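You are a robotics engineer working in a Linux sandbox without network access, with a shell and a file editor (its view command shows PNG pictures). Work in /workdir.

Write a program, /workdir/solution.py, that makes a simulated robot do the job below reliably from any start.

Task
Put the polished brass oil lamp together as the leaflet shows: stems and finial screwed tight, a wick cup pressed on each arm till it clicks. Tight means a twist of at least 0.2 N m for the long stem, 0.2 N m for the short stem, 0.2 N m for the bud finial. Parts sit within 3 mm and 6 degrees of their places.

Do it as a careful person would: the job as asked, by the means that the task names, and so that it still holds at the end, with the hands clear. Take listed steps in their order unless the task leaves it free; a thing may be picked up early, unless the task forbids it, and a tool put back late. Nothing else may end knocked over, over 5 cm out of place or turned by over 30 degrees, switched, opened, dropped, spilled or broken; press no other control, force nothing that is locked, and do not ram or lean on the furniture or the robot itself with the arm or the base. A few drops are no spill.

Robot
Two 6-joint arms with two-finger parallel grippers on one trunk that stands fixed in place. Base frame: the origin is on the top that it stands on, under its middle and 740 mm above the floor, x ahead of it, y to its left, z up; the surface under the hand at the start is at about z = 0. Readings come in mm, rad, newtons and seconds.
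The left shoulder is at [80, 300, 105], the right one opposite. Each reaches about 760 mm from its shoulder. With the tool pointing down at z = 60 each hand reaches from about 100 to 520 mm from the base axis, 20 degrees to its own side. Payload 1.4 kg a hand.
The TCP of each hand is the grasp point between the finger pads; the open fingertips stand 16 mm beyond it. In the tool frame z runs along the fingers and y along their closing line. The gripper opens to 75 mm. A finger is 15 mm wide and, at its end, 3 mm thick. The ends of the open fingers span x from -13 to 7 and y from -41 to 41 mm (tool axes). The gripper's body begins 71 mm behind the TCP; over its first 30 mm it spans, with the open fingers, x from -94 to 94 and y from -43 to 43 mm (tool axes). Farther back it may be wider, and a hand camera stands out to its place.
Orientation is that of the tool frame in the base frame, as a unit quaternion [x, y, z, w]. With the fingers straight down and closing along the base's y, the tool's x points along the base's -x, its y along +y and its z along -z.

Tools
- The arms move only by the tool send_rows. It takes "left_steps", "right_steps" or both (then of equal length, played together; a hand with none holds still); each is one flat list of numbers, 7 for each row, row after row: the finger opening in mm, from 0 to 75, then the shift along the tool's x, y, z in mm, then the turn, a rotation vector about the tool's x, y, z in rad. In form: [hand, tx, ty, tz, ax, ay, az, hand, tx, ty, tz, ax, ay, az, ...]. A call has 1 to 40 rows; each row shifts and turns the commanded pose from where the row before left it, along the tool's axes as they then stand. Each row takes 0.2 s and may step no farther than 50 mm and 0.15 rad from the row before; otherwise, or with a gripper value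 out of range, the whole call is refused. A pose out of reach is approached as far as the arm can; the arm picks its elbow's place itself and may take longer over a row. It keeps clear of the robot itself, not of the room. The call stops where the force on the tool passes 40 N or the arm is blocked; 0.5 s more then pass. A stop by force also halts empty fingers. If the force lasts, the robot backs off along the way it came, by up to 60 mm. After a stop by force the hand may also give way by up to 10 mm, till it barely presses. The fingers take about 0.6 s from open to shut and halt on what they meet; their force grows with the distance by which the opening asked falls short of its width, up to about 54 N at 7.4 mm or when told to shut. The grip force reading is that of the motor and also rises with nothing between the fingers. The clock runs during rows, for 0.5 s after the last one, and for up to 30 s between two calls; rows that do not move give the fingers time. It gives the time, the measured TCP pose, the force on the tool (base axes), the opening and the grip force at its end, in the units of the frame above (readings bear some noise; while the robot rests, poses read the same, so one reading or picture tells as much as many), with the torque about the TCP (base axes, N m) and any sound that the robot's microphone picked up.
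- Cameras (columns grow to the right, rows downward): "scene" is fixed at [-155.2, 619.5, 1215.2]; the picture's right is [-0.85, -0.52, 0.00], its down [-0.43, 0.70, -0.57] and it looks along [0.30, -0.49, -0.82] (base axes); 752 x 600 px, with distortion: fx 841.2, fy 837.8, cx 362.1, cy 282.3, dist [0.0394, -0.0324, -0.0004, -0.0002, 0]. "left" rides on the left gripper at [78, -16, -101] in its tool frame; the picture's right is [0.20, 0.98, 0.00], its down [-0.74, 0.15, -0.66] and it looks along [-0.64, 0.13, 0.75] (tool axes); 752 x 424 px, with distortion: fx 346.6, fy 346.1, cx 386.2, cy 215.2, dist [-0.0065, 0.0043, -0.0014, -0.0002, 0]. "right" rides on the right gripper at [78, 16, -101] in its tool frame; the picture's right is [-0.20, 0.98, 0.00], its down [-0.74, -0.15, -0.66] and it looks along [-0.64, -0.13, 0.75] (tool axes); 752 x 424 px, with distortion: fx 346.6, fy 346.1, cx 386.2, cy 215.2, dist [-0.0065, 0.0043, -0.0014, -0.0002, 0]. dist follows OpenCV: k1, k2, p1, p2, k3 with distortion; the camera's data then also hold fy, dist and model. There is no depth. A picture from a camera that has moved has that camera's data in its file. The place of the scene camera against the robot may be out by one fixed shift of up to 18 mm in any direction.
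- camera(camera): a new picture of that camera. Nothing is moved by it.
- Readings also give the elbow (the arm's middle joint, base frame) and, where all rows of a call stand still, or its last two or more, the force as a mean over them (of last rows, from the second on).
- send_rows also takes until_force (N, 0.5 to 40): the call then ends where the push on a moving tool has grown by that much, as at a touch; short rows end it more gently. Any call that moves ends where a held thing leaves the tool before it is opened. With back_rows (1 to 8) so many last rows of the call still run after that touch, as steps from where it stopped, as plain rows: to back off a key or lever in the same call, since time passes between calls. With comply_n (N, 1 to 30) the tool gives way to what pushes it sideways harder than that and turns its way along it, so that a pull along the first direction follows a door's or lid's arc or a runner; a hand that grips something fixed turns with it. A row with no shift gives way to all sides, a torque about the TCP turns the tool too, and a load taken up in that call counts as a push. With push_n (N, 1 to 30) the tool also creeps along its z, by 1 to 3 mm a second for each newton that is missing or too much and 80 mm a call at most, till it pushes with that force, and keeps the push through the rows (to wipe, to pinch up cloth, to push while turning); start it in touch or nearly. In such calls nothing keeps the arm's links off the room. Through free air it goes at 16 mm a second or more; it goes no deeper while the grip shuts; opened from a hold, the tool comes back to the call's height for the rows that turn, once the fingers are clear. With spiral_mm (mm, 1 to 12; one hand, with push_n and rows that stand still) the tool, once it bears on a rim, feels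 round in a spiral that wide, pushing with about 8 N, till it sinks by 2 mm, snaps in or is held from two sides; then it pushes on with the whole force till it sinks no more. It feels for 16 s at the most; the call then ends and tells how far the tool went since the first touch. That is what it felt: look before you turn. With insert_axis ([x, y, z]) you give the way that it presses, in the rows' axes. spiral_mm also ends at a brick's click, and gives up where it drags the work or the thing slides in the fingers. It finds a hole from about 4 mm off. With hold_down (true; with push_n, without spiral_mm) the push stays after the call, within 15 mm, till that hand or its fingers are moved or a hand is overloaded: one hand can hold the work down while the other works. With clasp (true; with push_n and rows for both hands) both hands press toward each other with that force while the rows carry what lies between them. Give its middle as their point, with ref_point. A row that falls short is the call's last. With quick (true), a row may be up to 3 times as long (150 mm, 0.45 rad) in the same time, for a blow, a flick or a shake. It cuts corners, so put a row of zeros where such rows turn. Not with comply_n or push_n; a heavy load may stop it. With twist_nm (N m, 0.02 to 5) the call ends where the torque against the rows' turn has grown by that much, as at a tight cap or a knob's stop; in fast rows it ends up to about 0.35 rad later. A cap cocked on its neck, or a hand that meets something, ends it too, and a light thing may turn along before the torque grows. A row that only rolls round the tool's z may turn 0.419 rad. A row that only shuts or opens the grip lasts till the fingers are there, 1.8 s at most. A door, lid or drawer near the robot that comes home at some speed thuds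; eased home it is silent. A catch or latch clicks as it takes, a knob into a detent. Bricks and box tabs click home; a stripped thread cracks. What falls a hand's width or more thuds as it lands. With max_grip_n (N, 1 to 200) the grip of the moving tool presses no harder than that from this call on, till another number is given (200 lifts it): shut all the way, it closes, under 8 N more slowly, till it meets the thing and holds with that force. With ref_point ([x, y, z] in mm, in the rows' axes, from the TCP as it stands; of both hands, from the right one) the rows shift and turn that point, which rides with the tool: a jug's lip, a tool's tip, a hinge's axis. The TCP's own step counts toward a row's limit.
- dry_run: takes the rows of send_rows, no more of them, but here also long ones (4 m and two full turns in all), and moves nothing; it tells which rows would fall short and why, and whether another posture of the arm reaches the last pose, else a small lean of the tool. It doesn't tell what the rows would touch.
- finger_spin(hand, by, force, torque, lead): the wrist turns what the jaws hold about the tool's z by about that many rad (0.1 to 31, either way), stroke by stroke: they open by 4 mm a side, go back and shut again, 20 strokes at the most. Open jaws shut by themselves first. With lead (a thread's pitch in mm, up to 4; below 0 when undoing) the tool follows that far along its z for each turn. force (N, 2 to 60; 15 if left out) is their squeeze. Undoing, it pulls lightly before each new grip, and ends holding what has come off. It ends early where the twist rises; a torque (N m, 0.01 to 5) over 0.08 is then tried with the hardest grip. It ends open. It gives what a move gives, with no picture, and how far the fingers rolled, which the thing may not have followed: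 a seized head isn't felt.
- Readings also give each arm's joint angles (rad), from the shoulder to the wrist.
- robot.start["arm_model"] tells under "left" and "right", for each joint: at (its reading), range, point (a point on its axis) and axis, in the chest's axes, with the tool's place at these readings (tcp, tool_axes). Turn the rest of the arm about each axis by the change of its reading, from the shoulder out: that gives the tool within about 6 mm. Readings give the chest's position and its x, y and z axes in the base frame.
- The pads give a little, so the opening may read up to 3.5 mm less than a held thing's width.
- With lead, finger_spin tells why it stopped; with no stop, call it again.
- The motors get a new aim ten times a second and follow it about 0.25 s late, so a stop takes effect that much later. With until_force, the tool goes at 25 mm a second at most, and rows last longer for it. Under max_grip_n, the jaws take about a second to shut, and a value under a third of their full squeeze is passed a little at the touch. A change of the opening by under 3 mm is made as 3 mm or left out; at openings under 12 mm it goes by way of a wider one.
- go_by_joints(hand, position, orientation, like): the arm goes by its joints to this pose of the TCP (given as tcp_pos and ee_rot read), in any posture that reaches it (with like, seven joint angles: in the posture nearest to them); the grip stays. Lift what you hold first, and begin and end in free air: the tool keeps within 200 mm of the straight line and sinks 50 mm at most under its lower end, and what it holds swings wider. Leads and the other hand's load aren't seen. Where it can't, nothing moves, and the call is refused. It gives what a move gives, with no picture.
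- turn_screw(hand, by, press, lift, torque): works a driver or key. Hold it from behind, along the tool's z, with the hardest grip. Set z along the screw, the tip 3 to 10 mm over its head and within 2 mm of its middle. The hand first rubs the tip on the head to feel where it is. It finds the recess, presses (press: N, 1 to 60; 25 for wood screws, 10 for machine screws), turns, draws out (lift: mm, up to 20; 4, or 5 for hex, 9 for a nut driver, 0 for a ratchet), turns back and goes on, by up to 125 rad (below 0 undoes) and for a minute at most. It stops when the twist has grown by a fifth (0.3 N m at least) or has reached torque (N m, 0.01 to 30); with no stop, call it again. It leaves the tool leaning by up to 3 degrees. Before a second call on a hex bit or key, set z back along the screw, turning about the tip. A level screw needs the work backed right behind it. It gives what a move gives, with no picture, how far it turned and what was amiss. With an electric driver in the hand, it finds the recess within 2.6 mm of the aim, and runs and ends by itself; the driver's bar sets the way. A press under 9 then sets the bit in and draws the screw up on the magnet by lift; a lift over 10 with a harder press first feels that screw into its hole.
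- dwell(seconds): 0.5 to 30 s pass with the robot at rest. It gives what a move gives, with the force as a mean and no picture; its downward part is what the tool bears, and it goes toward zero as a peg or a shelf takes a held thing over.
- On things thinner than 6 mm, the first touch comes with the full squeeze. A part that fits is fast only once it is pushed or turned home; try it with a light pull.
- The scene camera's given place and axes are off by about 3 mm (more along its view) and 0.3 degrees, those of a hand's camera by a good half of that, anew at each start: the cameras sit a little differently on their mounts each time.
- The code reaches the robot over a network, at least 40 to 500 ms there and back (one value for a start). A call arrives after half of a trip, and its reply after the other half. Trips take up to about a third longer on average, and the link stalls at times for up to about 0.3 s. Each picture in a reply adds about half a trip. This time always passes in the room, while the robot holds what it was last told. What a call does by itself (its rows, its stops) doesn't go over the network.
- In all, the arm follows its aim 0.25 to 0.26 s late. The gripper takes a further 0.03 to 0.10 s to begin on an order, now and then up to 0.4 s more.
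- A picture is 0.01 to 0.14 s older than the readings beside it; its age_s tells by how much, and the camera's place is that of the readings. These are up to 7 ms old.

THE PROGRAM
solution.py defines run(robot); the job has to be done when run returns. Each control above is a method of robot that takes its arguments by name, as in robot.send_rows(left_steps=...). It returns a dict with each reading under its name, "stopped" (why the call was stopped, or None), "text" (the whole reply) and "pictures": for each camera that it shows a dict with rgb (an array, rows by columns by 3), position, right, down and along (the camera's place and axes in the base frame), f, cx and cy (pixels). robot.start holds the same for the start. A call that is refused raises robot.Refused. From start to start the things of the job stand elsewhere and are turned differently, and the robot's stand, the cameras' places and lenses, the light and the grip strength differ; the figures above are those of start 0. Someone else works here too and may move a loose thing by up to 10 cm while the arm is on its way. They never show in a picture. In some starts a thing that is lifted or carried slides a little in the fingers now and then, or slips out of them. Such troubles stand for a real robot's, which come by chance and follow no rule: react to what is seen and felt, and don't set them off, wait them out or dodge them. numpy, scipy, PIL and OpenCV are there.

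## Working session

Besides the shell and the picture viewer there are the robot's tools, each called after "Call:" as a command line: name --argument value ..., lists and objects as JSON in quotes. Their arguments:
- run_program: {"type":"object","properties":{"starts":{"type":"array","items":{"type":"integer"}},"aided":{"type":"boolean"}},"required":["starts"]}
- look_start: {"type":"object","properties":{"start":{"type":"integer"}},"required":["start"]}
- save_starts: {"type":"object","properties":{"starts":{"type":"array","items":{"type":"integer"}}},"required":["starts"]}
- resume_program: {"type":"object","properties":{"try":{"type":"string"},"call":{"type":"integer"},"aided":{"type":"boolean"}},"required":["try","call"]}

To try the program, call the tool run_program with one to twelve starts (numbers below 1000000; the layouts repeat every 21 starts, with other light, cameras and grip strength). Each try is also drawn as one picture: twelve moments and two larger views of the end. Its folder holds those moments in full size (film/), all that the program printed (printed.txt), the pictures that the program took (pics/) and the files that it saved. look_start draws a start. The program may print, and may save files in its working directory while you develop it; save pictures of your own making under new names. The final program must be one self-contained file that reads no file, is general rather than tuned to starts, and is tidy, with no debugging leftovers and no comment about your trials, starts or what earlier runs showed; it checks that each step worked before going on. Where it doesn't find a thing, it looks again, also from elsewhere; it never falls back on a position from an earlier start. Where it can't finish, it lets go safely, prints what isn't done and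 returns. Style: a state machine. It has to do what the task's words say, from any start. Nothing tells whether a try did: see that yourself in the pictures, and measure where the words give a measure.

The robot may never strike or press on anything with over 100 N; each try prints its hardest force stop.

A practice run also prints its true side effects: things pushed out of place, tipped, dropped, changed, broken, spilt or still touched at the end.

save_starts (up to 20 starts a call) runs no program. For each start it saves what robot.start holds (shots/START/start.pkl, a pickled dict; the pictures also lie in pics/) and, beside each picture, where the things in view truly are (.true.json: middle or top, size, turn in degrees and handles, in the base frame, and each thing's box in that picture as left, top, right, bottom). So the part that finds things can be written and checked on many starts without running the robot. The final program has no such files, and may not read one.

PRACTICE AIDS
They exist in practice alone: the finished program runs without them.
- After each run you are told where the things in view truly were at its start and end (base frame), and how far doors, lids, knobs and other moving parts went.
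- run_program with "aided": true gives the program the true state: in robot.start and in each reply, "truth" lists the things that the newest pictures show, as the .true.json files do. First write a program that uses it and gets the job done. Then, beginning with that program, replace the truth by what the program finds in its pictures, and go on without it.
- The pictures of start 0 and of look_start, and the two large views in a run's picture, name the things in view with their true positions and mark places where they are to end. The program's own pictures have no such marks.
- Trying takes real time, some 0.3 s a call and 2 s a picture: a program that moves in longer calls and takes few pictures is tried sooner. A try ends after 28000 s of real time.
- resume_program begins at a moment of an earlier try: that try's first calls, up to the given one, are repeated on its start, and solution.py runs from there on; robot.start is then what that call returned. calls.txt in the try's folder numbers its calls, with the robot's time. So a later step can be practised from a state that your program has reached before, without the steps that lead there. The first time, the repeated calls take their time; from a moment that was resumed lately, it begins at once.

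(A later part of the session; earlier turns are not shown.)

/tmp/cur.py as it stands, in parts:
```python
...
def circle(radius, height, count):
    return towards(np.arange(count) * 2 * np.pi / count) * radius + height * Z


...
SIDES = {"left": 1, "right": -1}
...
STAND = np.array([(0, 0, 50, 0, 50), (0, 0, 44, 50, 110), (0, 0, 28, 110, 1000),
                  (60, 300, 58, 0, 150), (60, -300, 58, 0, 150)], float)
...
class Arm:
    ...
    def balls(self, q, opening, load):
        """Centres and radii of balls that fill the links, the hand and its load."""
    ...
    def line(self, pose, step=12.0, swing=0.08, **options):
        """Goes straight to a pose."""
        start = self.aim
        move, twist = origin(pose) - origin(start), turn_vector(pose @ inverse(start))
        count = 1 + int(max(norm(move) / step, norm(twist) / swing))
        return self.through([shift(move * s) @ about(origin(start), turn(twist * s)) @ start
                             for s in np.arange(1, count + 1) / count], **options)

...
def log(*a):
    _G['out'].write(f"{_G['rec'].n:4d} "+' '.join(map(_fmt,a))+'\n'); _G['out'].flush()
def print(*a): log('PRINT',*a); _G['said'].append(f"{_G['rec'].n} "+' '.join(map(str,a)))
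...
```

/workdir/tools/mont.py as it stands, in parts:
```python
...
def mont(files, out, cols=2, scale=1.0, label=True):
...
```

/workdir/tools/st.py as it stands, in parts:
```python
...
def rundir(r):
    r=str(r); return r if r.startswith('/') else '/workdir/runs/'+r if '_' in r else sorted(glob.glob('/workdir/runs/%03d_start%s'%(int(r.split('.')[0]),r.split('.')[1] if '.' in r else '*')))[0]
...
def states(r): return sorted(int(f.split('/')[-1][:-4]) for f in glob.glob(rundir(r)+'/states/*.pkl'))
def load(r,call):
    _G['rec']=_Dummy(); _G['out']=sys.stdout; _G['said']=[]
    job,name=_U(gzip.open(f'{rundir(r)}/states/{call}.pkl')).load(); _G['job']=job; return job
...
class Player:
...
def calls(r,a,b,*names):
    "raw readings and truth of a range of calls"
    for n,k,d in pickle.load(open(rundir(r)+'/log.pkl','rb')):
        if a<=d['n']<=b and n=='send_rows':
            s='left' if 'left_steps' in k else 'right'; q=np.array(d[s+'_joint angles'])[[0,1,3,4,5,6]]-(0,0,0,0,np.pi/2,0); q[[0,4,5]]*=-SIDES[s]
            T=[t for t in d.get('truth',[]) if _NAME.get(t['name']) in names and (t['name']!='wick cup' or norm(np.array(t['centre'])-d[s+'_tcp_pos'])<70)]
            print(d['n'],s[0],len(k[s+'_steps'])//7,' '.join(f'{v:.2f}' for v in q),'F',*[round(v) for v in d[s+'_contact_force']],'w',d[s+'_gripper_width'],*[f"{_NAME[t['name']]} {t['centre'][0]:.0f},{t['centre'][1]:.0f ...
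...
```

View /workdir/my/layouts.png

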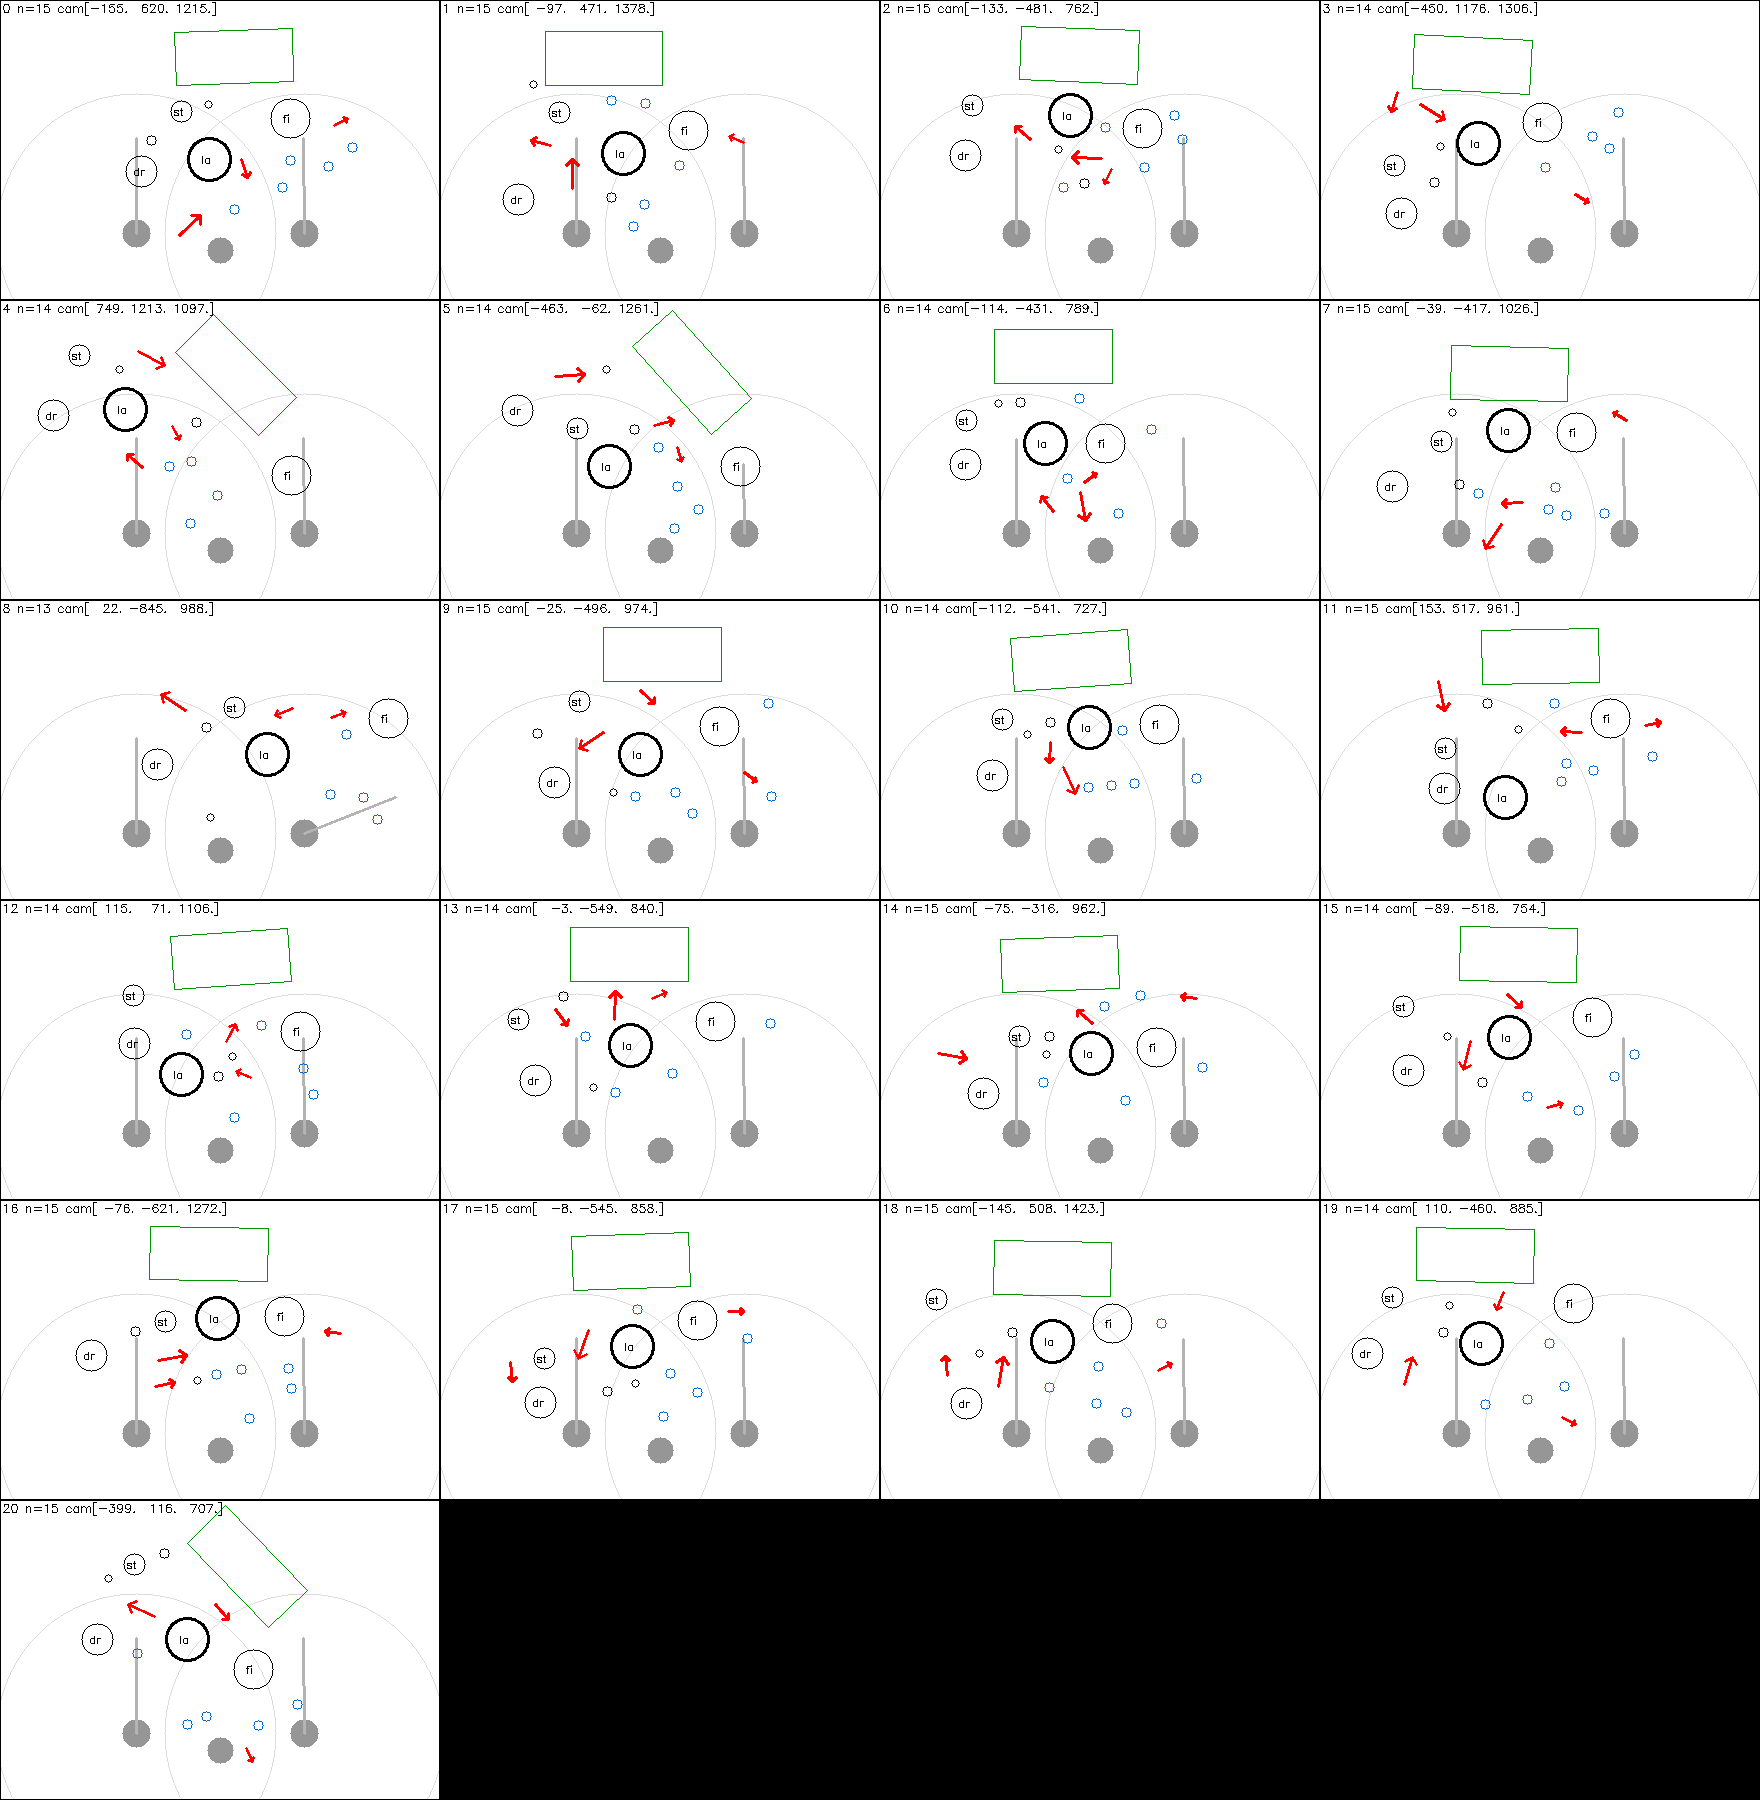

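```bash
cd /workdir && tools/tr 25.0 487 560 | head -70; tools/py <<E
calls('25.0',508,545,'finial','foot')
E
```

```text
 487 look r n=1 | star 0.71/0.7 err [1.8 -1. -1. ] tilt 0/0
 487 check star True [-0.1 -0.4 -1.1]
 487 STATE choose t=
 487 STATE pick finial t=
 487 grasp finial [457.8 -431.8 13.2] right 85 2.10 True
 492 look r n=3 | finial 1.00/1.0 err [1.4 -0.7 0.1] tilt 93/93
 494 look r n=3 | finial 0.98/1.0 err [1.4 -0.7 0.2] tilt 93/93
 499 look r n=2 | finial 0.95/1.0 err [1.3 -0.6 0.2] tilt 93/93
 504 look r n=3 | finial 0.87/0.6 err [1.6 -0.8 -0.5] tilt 93/93
 504 STATE fit finial t=
 504 fit cost 2.64
 508 look l n=7 | finial 0.78/0.6 err [0.9 -0.1 -0.1] tilt 2/4
 509 look l n=7 | finial 0.86/0.6 err [1. 0.1 -0.2] tilt 4/4
 510 look r n=1 | finial 0.70/0.6 err [1. 0.3 -0.4] tilt 4/4
 510 align [1.4 -2.9 13.4] 4.17
 515 look l n=7 | finial 0.91/0.6 err [0.9 -0.1 0.3] tilt 0/0
 516 look r n=2 | finial 0.62/0.4 err [0.9 -0.1 0.3] tilt 1/0
 516 align [-0.1 0.2 -1. ] 0.55
 517 enter [-0.4 2.5 -0.9]
 518 enter [0.1 0.8 -1.7]
 519 enter [-0.2 1.1 -2.5]
 521 look l n=7 | finial 0.92/0.6 err [1.3 0. -0.6] tilt 0/1
 522 look r n=0 | finial 0.28/0.4 err [1.3 0. -0.6] tilt 0/1
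 522 align [0.7 1.4 0.1] 0.43
 530 look l n=6 | finial 0.19/0.6 err [3.1 1.4 6.9] tilt 0/0
 531 look r n=1 | finial 0.08/0.4 err [2.4 2. 6.9] tilt 0/0
 531 align [-1.4 0.3 0.6] 0.10
 538 look l n=6 | finial 0.12/0.6 err [2.1 0.3 8.2] tilt 0/0
 539 look r n=1 | finial 0.03/0.4 err [1.9 0.3 8. ] tilt 0/0
 539 align [0.2 0.7 -0.3] 0.20
 540 enter [-0.6 1.4 5. ]
 541 enter [-0.1 1. 4.9]
 542 enter [-0.1 1.1 4.7]
 544 look l n=7 | finial 0.94/0.6 err [1.8 0.3 0.5] tilt 1/0
 545 look r n=2 | finial 0.83/0.4 err [1.7 0.5 0.5] tilt 1/0
 545 align [-0. -0.3 -7.8] 0.86
 551 look l n=7 | finial 0.93/0.6 err [1.5 1.1 -1.6] tilt 1/2
 552 look r n=2 | finial 0.72/0.4 err [1.9 0.7 -0.4] tilt 1/2
 552 align [0.8 -0.6 1.2] 0.56
 559 look l n=7 | finial 0.94/0.6 err [2.1 -0.2 -0.8] tilt 0/1
 560 look r n=2 | finial 0.75/0.4 err [1.6 0. -0.7] tilt 0/1
 560 align [-0.6 0.4 -1. ] 0.24
511 r 4 0.77 -0.37 2.33 -0.41 -0.63 -0.06 F 1 0 -1 w 26.8 foot 273,38,0 y-21 t0 finial 273,37,252 y-98 t1
512 r 1 0.77 -0.36 2.33 -0.40 -0.63 -0.05 F 0 0 -1 w 26.8 foot 273,38,0 y-21 t0 finial 272,37,251 y-98 t0
513 r 1 0.77 -0.36 2.32 -0.40 -0.64 -0.05 F -2 -1 -4 w 26.8 foot 273,38,0 y-21 t0 finial 273,38,250 y-98 t0
514 r 1 0.78 -0.36 2.32 -0.40 -0.64 -0.05 F 0 -1 -4 w 26.8 foot 273,38,0 y-21 t0 finial 273,39,250 y-98 t0
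517 r 8 0.78 -0.35 2.37 -0.48 -0.63 -0.05 F 1 -2 1 w 26.8 foot 273,38,0 y-21 t0 finial 272,40,244 y-98 t1
518 r 24 0.78 -0.35 2.37 -0.48 -0.64 -0.05 F -1 -2 -1 w 26.8 foot 272,39,0 y-21 t0 finial 272,39,243 y-95 t0
519 r 24 0.78 -0.35 2.37 -0.48 -0.64 -0.05 F -1 -3 -1 w 26.8 foot 272,39,0 y-21 t0 finial 272,39,243 y-95 t0
520 r 2 0.78 -0.35 2.31 -0.36 -0.64 -0.07 F -1 0 -4 w 26.8 foot 272,39,0 y-21 t0 finial 272,39,244 y-96 t0
523 r 3 0.78 -0.35 2.31 -0.35 -0.64 -0.08 F 0 0 -2 w 26.8 foot 272,39,0 y-21 t0 finial 272,39,245 y-96 t0
524 r 1 0.78 -0.35 2.31 -0.35 -0.64 -0.08 F 2 0 -1 w 26.8 foot 272,39,0 y-21 t0 finial 272,39,245 y-96 t0
525 r 1 0.78 -0.36 2.31 -0.35 -0.63 -0.08 F 1 2 -3 w 26.8 foot 272,39,0 y-21 t0 finial 272,39,245 y-96 t0
526 r 1 0.78 -0.36 2.31 -0.35 -0.63 -0.08 F 2 2 -2 w 26.8 foot 272,39,0 y-21 t0 finial 272,39,245 y-96 t0
527 r 1 0.78 -0.36 2.31 -0.34 -0.63 -0.08 F 2 5 -2 w 26.8 foot 272,39,0 y-21 t0 finial 272,39,245 y-96 t0
528 r 1 0.78 -0.36 2.31 -0.34 -0.63 -0.08 F 2 4 -1 w 26.8 foot 272,39,0 y-21 t0 finial 272,39,245 y-96 t0
529 r 1 0.78 -0.36 2.31 -0.34 -0.62 -0.08 F 1 2 -2 w 26.8 foot 272,39,0 y-21 t0 finial 271,38,246 y-96 t0
532 r 1 0.78 -0.37 2.31 -0.33 -0.63 -0.08 F 0 1 -1 w 26.8 foot 272,39,0 y-21 t0 finial 269,37,245 y-96 t0
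533 r 1 0.78 -0.37 2.31 -0.33 -0.64 -0.08 F -2 0 -3 w 26.8 foot 272,39,0 y-21 t0 finial 270,36,245 y-96 t0
534 r 1 0.77 -0.36 2.31 -0.34 -0.64 -0.08 F 0 0 -1 w 26.8 foot 272,39,0 y-21 t0 finial 270,37,245 y-96 t0
535 r 1 0.77 -0.36 2.31 -0.35 -0.64 -0.08 F -1 0 -2 w 27.0 foot 272,39,0 y-21 t0 finial 272,39,243 y-104 t0
536 r 1 0.77 -0.36 2.31 -0.35 -0.64 -0.08 F 0 2 -2 w 27.0 foot 272,39,0 y-21 t0 finial 272,39,243 y-104 t0
537 r 1 0.78 -0.36 2.31 -0.35 -0.63 -0.08 F 2 2 -1 w 27.0 foot 272,39,0 y-21 t0 finial 272,39,243 y-104 t0
540 r 8 0.78 -0.36 2.34 -0.42 -0.64 -0.06 F 1 -2 3 w 26.8 foot 272,39,0 y-21 t0 finial 272,39,243 y-103 t0
541 r 24 0.78 -0.36 2.35 -0.43 -0.63 -0.06 F 0 1 2 w 26.8 foot 272,39,0 y-21 t0 finial 272,39,243 y-104 t0
542 r 24 0.77 -0.36 2.35 -0.43 -0.64 -0.06 F 0 1 0 w 26.8 foot 272,39,0 y-21 t0 finial 272,39,243 y-103 t0
543 r 2 0.78 -0.36 2.29 -0.31 -0.63 -0.09 F 0 4 -6 w 26.8 foot 272,39,0 y-21 t0 finial 272,39,243 y-103 t0
```

```bash
cd /workdir && grep -n "STATE" runs/025_start0/trace.txt | cut -d: -f2 | sed 's/  */ /g' | tr '\n' ';' | cut -c1-2500; echo; tools/tr 25.0 330 400 | head -60
```

```text
 0 STATE survey t=0.0 cpu=0; 9 STATE take_stock t= cpu=11; 39 STATE make_room t= cpu=17; 39 STATE slide_foot t= cpu=17; 54 STATE make_room t= cpu=18; 54 STATE choose t= cpu=18; 54 STATE pick dish t= cpu=18; 65 STATE fit dish t= cpu=19; 80 STATE lower dish t=192.0 cpu=20; 84 STATE check dish t=200.1 cpu=20; 86 STATE choose t= cpu=20; 86 STATE pick large t= cpu=20; 101 STATE fit large t= cpu=21; 113 STATE lower large t=245.9 cpu=22; 117 STATE check large t=252.6 cpu=22; 119 STATE choose t= cpu=22; 119 STATE pick long t= cpu=22; 133 STATE fit long t= cpu=23; 145 STATE start_thread long t=301.2 cpu=24; 150 STATE screw long t=308.0 cpu=24; 241 STATE check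 long t= cpu=28; 243 STATE choose t= cpu=28; 243 STATE pick ring t= cpu=28; 257 STATE fit ring t= cpu=29; 270 STATE lower ring t=527.3 cpu=29; 277 STATE check ring t=537.8 cpu=30; 279 STATE choose t= cpu=30; 279 STATE pick small t= cpu=30; 294 STATE fit small t= cpu=31; 314 STATE lower small t=591.6 cpu=32; 318 STATE check small t=598.3 cpu=32; 320 STATE choose t= cpu=32; 320 STATE pick short t= cpu=32; 334 STATE fit short t= cpu=33; 351 STATE start_thread short t=655.7 cpu=34; 356 STATE screw short t=662.4 cpu=34; 443 STATE check short t= cpu=37; 445 STATE choose t= cpu=38; 445 STATE pick star t= cpu=38; 460 STATE fit star t= cpu=38; 478 STATE lower star t=882.2 cpu=39; 485 STATE check star t=891.1 cpu=39; 487 STATE choose t= cpu=40; 487 STATE pick finial t= cpu=40; 504 STATE fit finial t= cpu=40; 573 STATE recover finial t=1044.2 cpu=43; 574 STATE put_down finial t=1045.3 cpu=43; 583 STATE choose finial t= cpu=44; 583 STATE pick finial t= cpu=44; 596 STATE fit finial t= cpu=45; 658 STATE recover finial t=1197.1 cpu=48; 659 STATE put_down finial t=1198.2 cpu=48; 669 STATE choose finial t= cpu=49; 669 STATE pick finial t= cpu=49; 680 STATE fit finial t= cpu=49; 742 STATE recover finial t=1349.1 cpu=52; 743 STATE put_down finial t=1350.2 cpu=52; 752 STATE choose finial t= cpu=53; 752 STATE pick finial t= cpu=53; 765 STATE fit finial t= cpu=54; 821 STATE recover finial t=1496.5 cpu=56; 822 STATE put_down finial t=1497.6 cpu=56; 831 STATE choose finial t= cpu=57; 831 STATE pick finial t= cpu=57; 842 STATE fit finial t= cpu=58; 854 STATE start_thread finial t=1556.5 cpu=58; 858 STATE recover finial t=1563.8 cpu=59; 859 STATE put_down finial t=1565.0 cpu=59; 870 STATE choose finial t= cpu=60; 870 STATE pick finial t= cpu=60; 881 STATE fit finial t= cpu=60; 932 STATE recover finial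 t=1707.9 cpu=63;

 330 look l n=2 | short 0.88/1.0 err [1.4 -0.5 0.3] tilt 92/92
 334 look l n=3 | short 1.00/0.7 err [1.4 -0.8 -0.4] tilt 93/93
 334 STATE fit short t=
 334 fit cost 3.39
 339 look r n=6 | short 0.92/0.5 err [2. 0.1 0.2] tilt 0/0
 340 look r n=6 | short 0.92/0.5 err [1.9 0.1 0.3] tilt 0/0
 341 look l n=2 | short 1.00/0.7 err [1.8 -0.4 0.2] tilt 0/0
 341 align [2.8 1.5 20.2] 0.19
 344 look r n=6 | short 0.92/0.5 err [1.4 -1. -0. ] tilt 0/1
 345 look l n=3 | short 1.00/0.7 err [1.8 -0.3 -0.1] tilt 0/1
 345 align [1.1 0.6 -1.1] 0.28
 349 look r n=6 | short 0.93/0.5 err [2. 0.3 -1.2] tilt 0/1
 350 look l n=3 | short 1.00/0.7 err [1.8 -0.3 -0.8] tilt 0/1
 350 align [0.1 -0.5 0.2] 0.26
 351 enter [0.5 -0.7 -5.5]
 351 STATE start_thread short t=655.7
 353 look r n=6 | short 0.82/0.5 err [1. 0.3 -0.9] tilt 1/0
 354 look l n=4 | short 0.94/0.7 err [0.8 -0.1 -0.4] tilt 1/0
 354 started [0.2 -0.6 2.6]
 356 STATE screw short t=662.4
 357 stroke 10.54 -109.46 55.00
 360 look l n=4 | short 0.95/0.9 err [0.9 0.1 -0.3] tilt 0/0
 363 stroke False 119.75 [10. -4. 1.] [0.1 -0.1 2.7] [0.1 0.6 -0.9] foot:-21 ring:-18 long:148 short:-38
 365 look l n=4 | short 0.86/0.9 err [1.3 0.5 -0.8] tilt 0/0
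 368 look l n=4 | short 0.94/0.9 err [1.2 0.3 -0.8] tilt 0/0
 372 stroke False 119.84 [6. -13. -1.] [0.2 -0.2 2.2] [0.4 -0. -1.7] foot:-21 ring:-18 long:148 short:-158
 374 look l n=4 | short 0.89/0.9 err [1.2 0.6 -0.3] tilt 0/0
 377 look l n=4 | short 0.95/0.9 err [1. 0.4 -0.3] tilt 0/0
 380 stroke False 119.76 [4. -4. 4.] [0.3 -0.2 1.8] [0. -0.9 -0.6] foot:-21 ring:-18 long:148 short:81
 382 look l n=4 | short 0.86/0.9 err [1.2 0.5 -0.7] tilt 0/0
 385 look l n=4 | short 0.95/0.9 err [1.1 0.3 -0.7] tilt 0/0
 388 stroke False 119.47 [14. -3. 2.] [0.3 -0.3 1.4] [0.2 0.4 0.1] foot:-21 ring:-18 long:148 short:-38
 390 look l n=4 | short 0.87/0.8 err [1.1 0.7 -0.1] tilt 0/0
 393 look l n=4 | short 0.95/0.9 err [1.1 0.3 -0.1] tilt 0/0
 396 stroke False 119.22 [13. -5. 2.] [0.3 -0.3 0.9] [0.2 0.5 0.2] foot:-21 ring:-18 long:148 short:-157
 398 look l n=4 | short 0.86/0.9 err [1.1 0.6 -0.6] tilt 0/0
```

```bash
cd /workdir && tools/py <<'E'
import re
for r in ('25.1','25.3'):
    L=pickle.load(open(rundir(r)+'/log.pkl','rb'))
    bad=[i for i,(n,k,d) in enumerate(L) if any('out of reach' in x for x in d)]
    print(r,len(bad),[L[i][2]['n'] for i in bad[:8]])
    if len(bad)>10:
        for i in range(bad[0]-3,bad[0]+6):
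            n,k,d=L[i]
            if n!='send_rows': print(d['n'],n); continue
            s='left' if 'left_steps' in k else 'right'; q=np.array(d[s+'_joint angles'])[[0,1,3,4,5,6]]-(0,0,0,0,np.pi/2,0); q[[0,4,5]]*=-SIDES[s]
            print(d['n'],s,len(k[s+'_steps'])//7,np.round(k[s+'_steps'][:7],3).tolist(),np.round(q,3).tolist(),d['stopped'],[(x,d[x]) for x in d if 'out of reach' in x])
E
```

```text
25.1 61 [960, 961, 962, 963, 983, 985, 986, 987]
957 right 10 [48.5, -8.962, 0.879, 0.642, 0.01, -0.018, 0.019] [-1.138, 0.103, 1.831, 1.487, 0.029, 0.056] stopped in row 5 (right hand): the arm was blocked (forearm on something outside); the commanded pose is now the measured one []
958 right 10 [48.5, -10.318, 0.808, 0.268, -0.001, -0.022, -0.002] [-1.14, 0.112, 1.808, 1.557, 0.028, 0.042] stopped in row 5 (right hand): the arm was blocked (forearm on something outside); the commanded pose is now the measured one []
959 right 11 [48.5, -9.6, -0.313, -0.026, -0.007, -0.02, -0.017] [-1.138, 0.098, 1.812, 1.574, 0.014, -0.028] stopped in row 4 (right hand): the arm was blocked (forearm on something outside); the commanded pose is now the measured one []
960 right 12 [48.5, -14.304, 0.578, 0.127, 0.006, -0.039, 0.015] [-1.138, 0.098, 1.812, 1.56, 0.012, -0.028] None [('right hand out of reach, approached as far as the arm can', 'row 1 (row 1: joint 4 at its end (1 is at the shoulder); short by 14.0 mm and 0.035 rad)')]
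961 right 10 [48.5, -10.188, -0.685, 0.892, 0.0, -0.024, 0.004] [-1.138, 0.098, 1.812, 1.56, 0.012, -0.028] None [('right hand out of reach, approached as far as the arm can', 'row 1 (row 1: joint 4 at its end (1 is at the shoulder); short by 11.0 mm and 0.017 rad)')]
962 right 11 [48.5, -9.357, -1.579, 0.595, -0.006, -0.022, -0.012] [-1.138, 0.098, 1.812, 1.56, 0.012, -0.028] None [('right hand out of reach, approached as far as the arm can', 'row 1 (row 1: joint 4 at its end (1 is at the shoulder); short by 9.0 mm and 0.017 rad)')]
963 right 11 [48.5, -10.392, 0.227, 0.099, 0.006, -0.023, 0.02] [-1.138, 0.098, 1.812, 1.56, 0.012, -0.028] None [('right hand out of reach, approached as far as the arm can', 'row 1 (row 1: joint 4 at its end (1 is at the shoulder); short by 11.0 mm and 0.035 rad)')]
964 right 9 [48.5, -9.012, -1.193, 2.742, -0.001, -0.027, 0.008] [-1.143, 0.106, 1.824, 1.525, 0.014, -0.014] stopped in row 6 (right hand): the arm was blocked (forearm on something outside); the commanded pose is now the measured one []
965 right 11 [48.5, -7.243, 0.195, 1.42, 0.005, -0.019, 0.021] [-1.14, 0.108, 1.824, 1.555, 0.056, 0.182] stopped in row 6 (right hand): the arm was blocked (forearm on something outside); the commanded pose is now the measured one []
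25.3 56 [1324, 1325, 1326, 1327, 1328, 1329, 1330, 1331]
1321 right 12 [48.5, -6.052, -1.626, 1.692, 0.003, -0.014, 0.025] [-0.899, 0.265, 1.583, 1.58, 0.125, 0.145] stopped in row 6 (right hand): the arm was blocked (forearm on something outside); the commanded pose is now the measured one []
1322 right 10 [48.5, -11.672, -2.559, 3.527, -0.016, -0.034, -0.009] [-0.909, 0.257, 1.593, 1.58, 0.084, -0.068] stopped in row 5 (right hand): the arm was blocked (forearm on something outside); the commanded pose is now the measured one []
1323 right 11 [48.5, -13.322, -3.7, 2.402, -0.0, -0.041, 0.016] [-0.906, 0.246, 1.607, 1.585, 0.082, -0.066] stopped in row 4 (right hand): the arm was blocked (forearm on something outside); the commanded pose is now the measured one []
1324 right 12 [48.5, -14.737, -4.49, 2.302, -0.005, -0.047, 0.001] [-0.908, 0.243, 1.613, 1.562, 0.084, -0.066] None [('right hand out of reach, approached as far as the arm can', 'row 1 (row 1: joint 4 at its end (1 is at the shoulder); short by 15.0 mm and 0.052 rad)')]
1325 right 13 [48.5, -10.059, -2.16, 0.999, 0.003, -0.026, 0.025] [-0.908, 0.243, 1.613, 1.56, 0.084, -0.066] None [('right hand out of reach, approached as far as the arm can', 'row 1 (row 1: joint 4 at its end (1 is at the shoulder); short by 10.0 mm and 0.035 rad)')]
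1326 right 11 [48.5, -9.823, -2.788, 1.201, -0.001, -0.023, 0.011] [-0.908, 0.243, 1.613, 1.56, 0.084, -0.066] None [('right hand out of reach, approached as far as the arm can', 'row 1 (row 1: joint 4 at its end (1 is at the shoulder); short by 11.0 mm and 0.017 rad)')]
1327 right 11 [48.5, -10.292, -3.922, 1.068, -0.006, -0.024, -0.004] [-0.908, 0.243, 1.613, 1.56, 0.084, -0.066] None [('right hand out of reach, approached as far as the arm can', 'row 1 (row 1: joint 4 at its end (1 is at the shoulder); short by 11.0 mm and 0.017 rad)')]
1328 right 12 [48.5, -11.174, -1.826, 0.441, 0.004, -0.026, 0.025] [-0.908, 0.243, 1.613, 1.56, 0.084, -0.066] None [('right hand out of reach, approached as far as the arm can', 'row 1 (row 1: joint 4 at its end (1 is at the shoulder); short by 12.0 mm and 0.035 rad)')]
1329 right 10 [48.5, -9.178, -1.774, 1.816, -0.0, -0.022, 0.008] [-0.908, 0.243, 1.613, 1.56, 0.084, -0.066] None [('right hand out of reach, approached as far as the arm can', 'row 1 (row 1: joint 4 at its end (1 is at the shoulder); short by 9.0 mm and 0.017 rad)')]
```

```bash
cd /workdir && tools/tr 25.1 925 990 | cut -c1-150 | head -30; tools/py <<'E'
calls('25.1',950,959,'foot')
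L=pickle.load(open(rundir('25.1')+'/log.pkl','rb'))
print([d['text'] for n,k,d in L if d['n']==957][0][:1500])
E
ls runs/025_start1/film | head -20
```

```text
 926 look l n=0 leads=5
 928 look l n=0 leads=5
 930 look l n=0 leads=5
 932 look l n=0 leads=5
 934 look l n=0 leads=5
 936 look l n=0 leads=5
 938 look l n=0 leads=5
 940 look l n=0 leads=5
 943 look l n=0 leads=5
 946 look r n=0 leads=5
 948 look r n=0 leads=5
 949 REPLY stopped in row 4 (right hand): the arm was blocked (forearm on something outside) None
 950 REPLY stopped in row 6 (right hand): the arm was blocked (forearm on something outside) None
 951 REPLY stopped in row 4 (right hand): the arm was blocked None
 952 REPLY stopped in row 4 (right hand): the arm was blocked (forearm on something outside) None
 953 REPLY stopped in row 4 (right hand): the arm was blocked (forearm on something outside) None
 954 REPLY stopped in row 6 (right hand): the arm was blocked (forearm on something outside) None
 955 REPLY stopped in row 5 (right hand): the arm was blocked (forearm on something outside) None
 956 REPLY stopped in row 5 (right hand): the arm was blocked (forearm on something outside) None
 957 REPLY stopped in row 5 (right hand): the arm was blocked (forearm on something outside) None
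 958 REPLY stopped in row 5 (right hand): the arm was blocked (forearm on something outside) None
 959 REPLY stopped in row 4 (right hand): the arm was blocked (forearm on something outside) None
 964 REPLY stopped in row 6 (right hand): the arm was blocked (forearm on something outside) None
 965 REPLY stopped in row 6 (right hand): the arm was blocked (forearm on something outside) None
 966 REPLY stopped in row 6 (right hand): the arm was blocked (forearm on something outside) None
 967 REPLY stopped in row 9 (right hand): the arm was blocked (forearm on something outside) None
 968 REPLY stopped in row 8 (right hand): the arm was blocked (forearm on something outside) None
 969 REPLY stopped in row 7 (right hand): the arm was blocked (forearm on something outside) None
 970 REPLY stopped in row 4 (right hand): the arm was blocked (forearm on something outside) None
 971 REPLY stopped in row 6 (right hand): the arm was blocked (forearm on something outside) None
950 r 7 -1.15 0.02 2.03 1.02 -0.05 -0.27 F 0 0 0 w 48.2 foot 386,-5,-37 y25 t94
951 r 10 -1.15 0.02 2.02 1.01 -0.02 -0.12 F 0 -1 1 w 48.2 foot 386,-5,-37 y25 t94
952 r 6 -1.15 0.04 1.99 1.11 -0.00 -0.07 F 0 -1 1 w 48.2 foot 386,-5,-37 y25 t94
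953 r 7 -1.15 0.04 1.96 1.17 -0.03 -0.18 F 0 1 1 w 48.2 foot 386,-5,-37 y25 t94
954 r 10 -1.14 0.07 1.90 1.33 0.02 0.07 F 0 0 1 w 48.2 foot 386,-5,-37 y25 t94
955 r 8 -1.14 0.09 1.87 1.39 0.03 0.05 F 0 0 0 w 48.2 foot 386,-5,-37 y25 t94
956 r 10 -1.14 0.10 1.85 1.45 -0.01 -0.10 F 0 -1 0 w 48.2 foot 386,-5,-37 y25 t94
957 r 10 -1.14 0.10 1.83 1.49 0.03 0.06 F -2 2 0 w 48.2 foot 386,-5,-37 y25 t94
958 r 10 -1.14 0.11 1.81 1.56 0.03 0.04 F 0 -1 0 w 48.2 foot 386,-5,-37 y25 t94
959 r 11 -1.14 0.10 1.81 1.57 0.01 -0.03 F 0 0 0 w 48.2 foot 386,-5,-37 y25 t94
t: 1631.7
left_tcp_pos: [250.6, 384.8, 264.3]
left_ee_rot: [-0.197, 0.902, 0.081, 0.375]
left_contact_force: [0.1, 0.3, -0.2]
left_wrist_torque: [0.03, -0.01, 0.0]
left_gripper_width: 46.0
left_gripper_force: 0.1
left_joint angles: [-0.412, -0.632, 0.0, 1.822, 1.164, 1.583, 0.014]
left_elbow: [-65.0, 245.9, 318.0]
right_tcp_pos: [137.3, -472.9, 117.7]
right_ee_rot: [0.555, 0.82, 0.059, -0.127]
right_contact_force: [-1.7, 1.5, 0.1]
right_wrist_torque: [0.06, 0.01, -0.02]
right_gripper_width: 48.2
right_gripper_force: 0.0
right_joint angles: [-1.138, 0.103, 0.0, 1.831, 1.487, 1.6, 0.056]
right_elbow: [80.1, -343.0, 368.0]
right joints allow a turn about the tool's z of: [2.094, -2.094]
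the right forearm leant on something, up to 36 N
chest position: [-0.0, -0.0, 105.1]
chest axes: [[1.0, 0.0, 0.0], [0.0, 1.0, 0.0], [0.0, 0.0, 1.0]]
hardest press of base, trunk or arm so far: 46 N
stops so far: 11
stopped in row 5 (right hand): the arm was blocked (forearm on something outside); the commanded pose is now the measured one
00_0s.png
01_41s.png
02_99s.png
03_158s.png
04_257s.png
05_403s.png
06_653s.png
07_809s.png
08_1001s.png
09_1174s.png
10_1450s.png
11_1729s.png
```

```bash
cd /workdir && ls runs/025_start1 runs/025_start1/pics | grep -v "_left\|_right" | head -30; tools/py <<'E'
calls('25.1',944,950,'foot')
ims=[cv2.imread(f) for f in [rundir('25.1')+'/film/11_1729s.png', sorted(glob.glob(rundir('25.3')+'/film/*'))[-1]]]
for r,c in (('25.1',948),('25.1',946)):
    P=Player(r,0,1); ims.append(cv2.imread(P.files[c])[::-1,::-1])
print([i.shape for i in ims]); mont([cv2.resize(i,(752,int(752*i.shape[0]/i.shape[1]))) for i in ims],'/workdir/my/m1.png',2)
E
```

```text
runs/025_start1:
calls.txt
film
film.png
log.pkl
pics
printed.txt
solution.py
states
trace.txt

runs/025_start1/pics:
000_scene.json
000_scene.png
001_scene.json
001_scene.png
008_scene.json
008_scene.png
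012_scene.json
012_scene.png
674_scene.json
674_scene.png
944 l 18 0.41 -0.63 1.82 1.16 -0.01 -0.01 F 0 2 -1 w 46.0 foot 386,-5,-37 y25 t94
945 r 12 -1.05 -0.02 2.14 0.76 0.02 0.04 F 0 0 1 w 48.2 foot 386,-5,-37 y25 t94
947 r 3 -1.16 -0.08 2.20 0.77 0.02 0.04 F 1 -1 -1 w 48.2 foot 386,-5,-37 y25 t94
949 r 4 -1.15 0.01 2.07 0.91 0.02 0.03 F -2 2 0 w 48.2 foot 386,-5,-37 y25 t94
950 r 7 -1.15 0.02 2.03 1.02 -0.05 -0.27 F 0 0 0 w 48.2 foot 386,-5,-37 y25 t94
[(400, 640, 3), (400, 640, 3), (424, 752, 3), (424, 752, 3)]
```

View /workdir/my/m1.png

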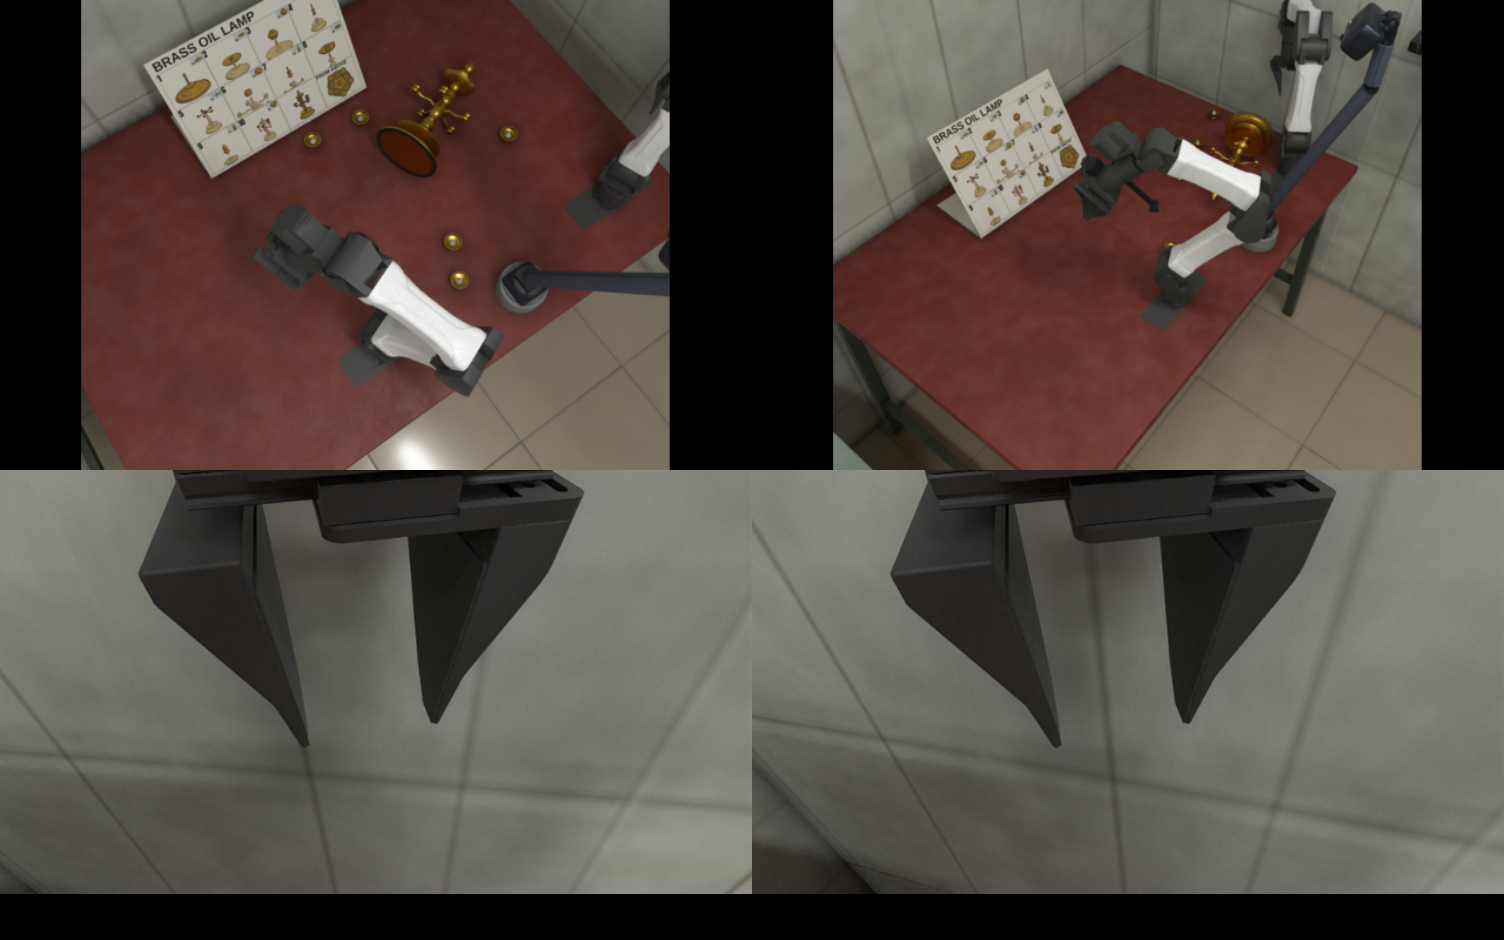

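```bash
cd /workdir; tools/py <<'E'
ims=[]
for n in range(21):
    S=pickle.load(open(f'/workdir/shots/{n}/start.pkl','rb')); d=S['pictures']['scene']
    R=np.c_[d['right'],d['down'],d['along']]; s=0.17
    v,u=np.mgrid[0:290,0:390]; P=np.stack([(215-v)/s,(215-u)/s,0*u],-1)
    L=(P-d['position'])@R; px=cv2.projectPoints(L.reshape(-1,1,3),np.zeros(3),np.zeros(3),np.array([[d['f'],0,d['cx']],[0,d['fy'],d['cy']],[0,0,1]]),np.array(d['dist']))[0].reshape(290,390,2).astype(np.float32)
    px[(np.abs(L[...,:2]/L[...,2:]).max(-1)>0.9)|(L[...,2]<0)]=-1
    im=cv2.remap(d['rgb'][:,:,::-1],px,None,cv2.INTER_LINEAR); im=np.clip(im*1.4,0,255).astype(np.uint8)
    Q=lambda p:(int(215-p[1]*s),int(215-p[0]*s))
    for p in STAND[[0,3,4]]: cv2.circle(im,Q(p),int(50*s),(0,255,0),1)
    cv2.line(im,Q((-300,-600)),Q((1000,-600)),(255,255,0),1)
    cv2.putText(im,str(n),(3,15),0,.5,(255,255,255)); ims.append(im)
mont(ims,'/workdir/my/m1.png',5)
j=load('25.1',states('25.1')[-1])
for q in ([-1.15,0.01,2.07,0.91,0.02,0.03],[-1.15,0.04,1.99,1.11,0,-.07],[-1.138,0.103,1.831,1.487,0.029,0.056]):
    c,r=j.arms[1].balls(np.array(q),48,None); i=np.argmin(c[:,1]-r); print(i,c[i],r[i],(c[:,1]-r).min())
j=load('25.3',states('25.3')[-1]); c,r=j.arms[1].balls(np.array([-0.899,0.265,1.583,1.58,0.125,0.145]),48,None); i=np.argmin(c[:,1]-r); print(i,c[i],r[i],(c[:,1]-r).min())
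E
```

```text
49 [ 145.3 -611.   149.3] 18.0 -628.9695273037185
49 [ 146.9 -602.1  153.6] 18.0 -620.0967435918249
11 [ 178.3 -569.3  332.7] 43.0 -612.3204703733738
11 [ 277.2 -579.1  346.3] 43.0 -622.1368570502862
```

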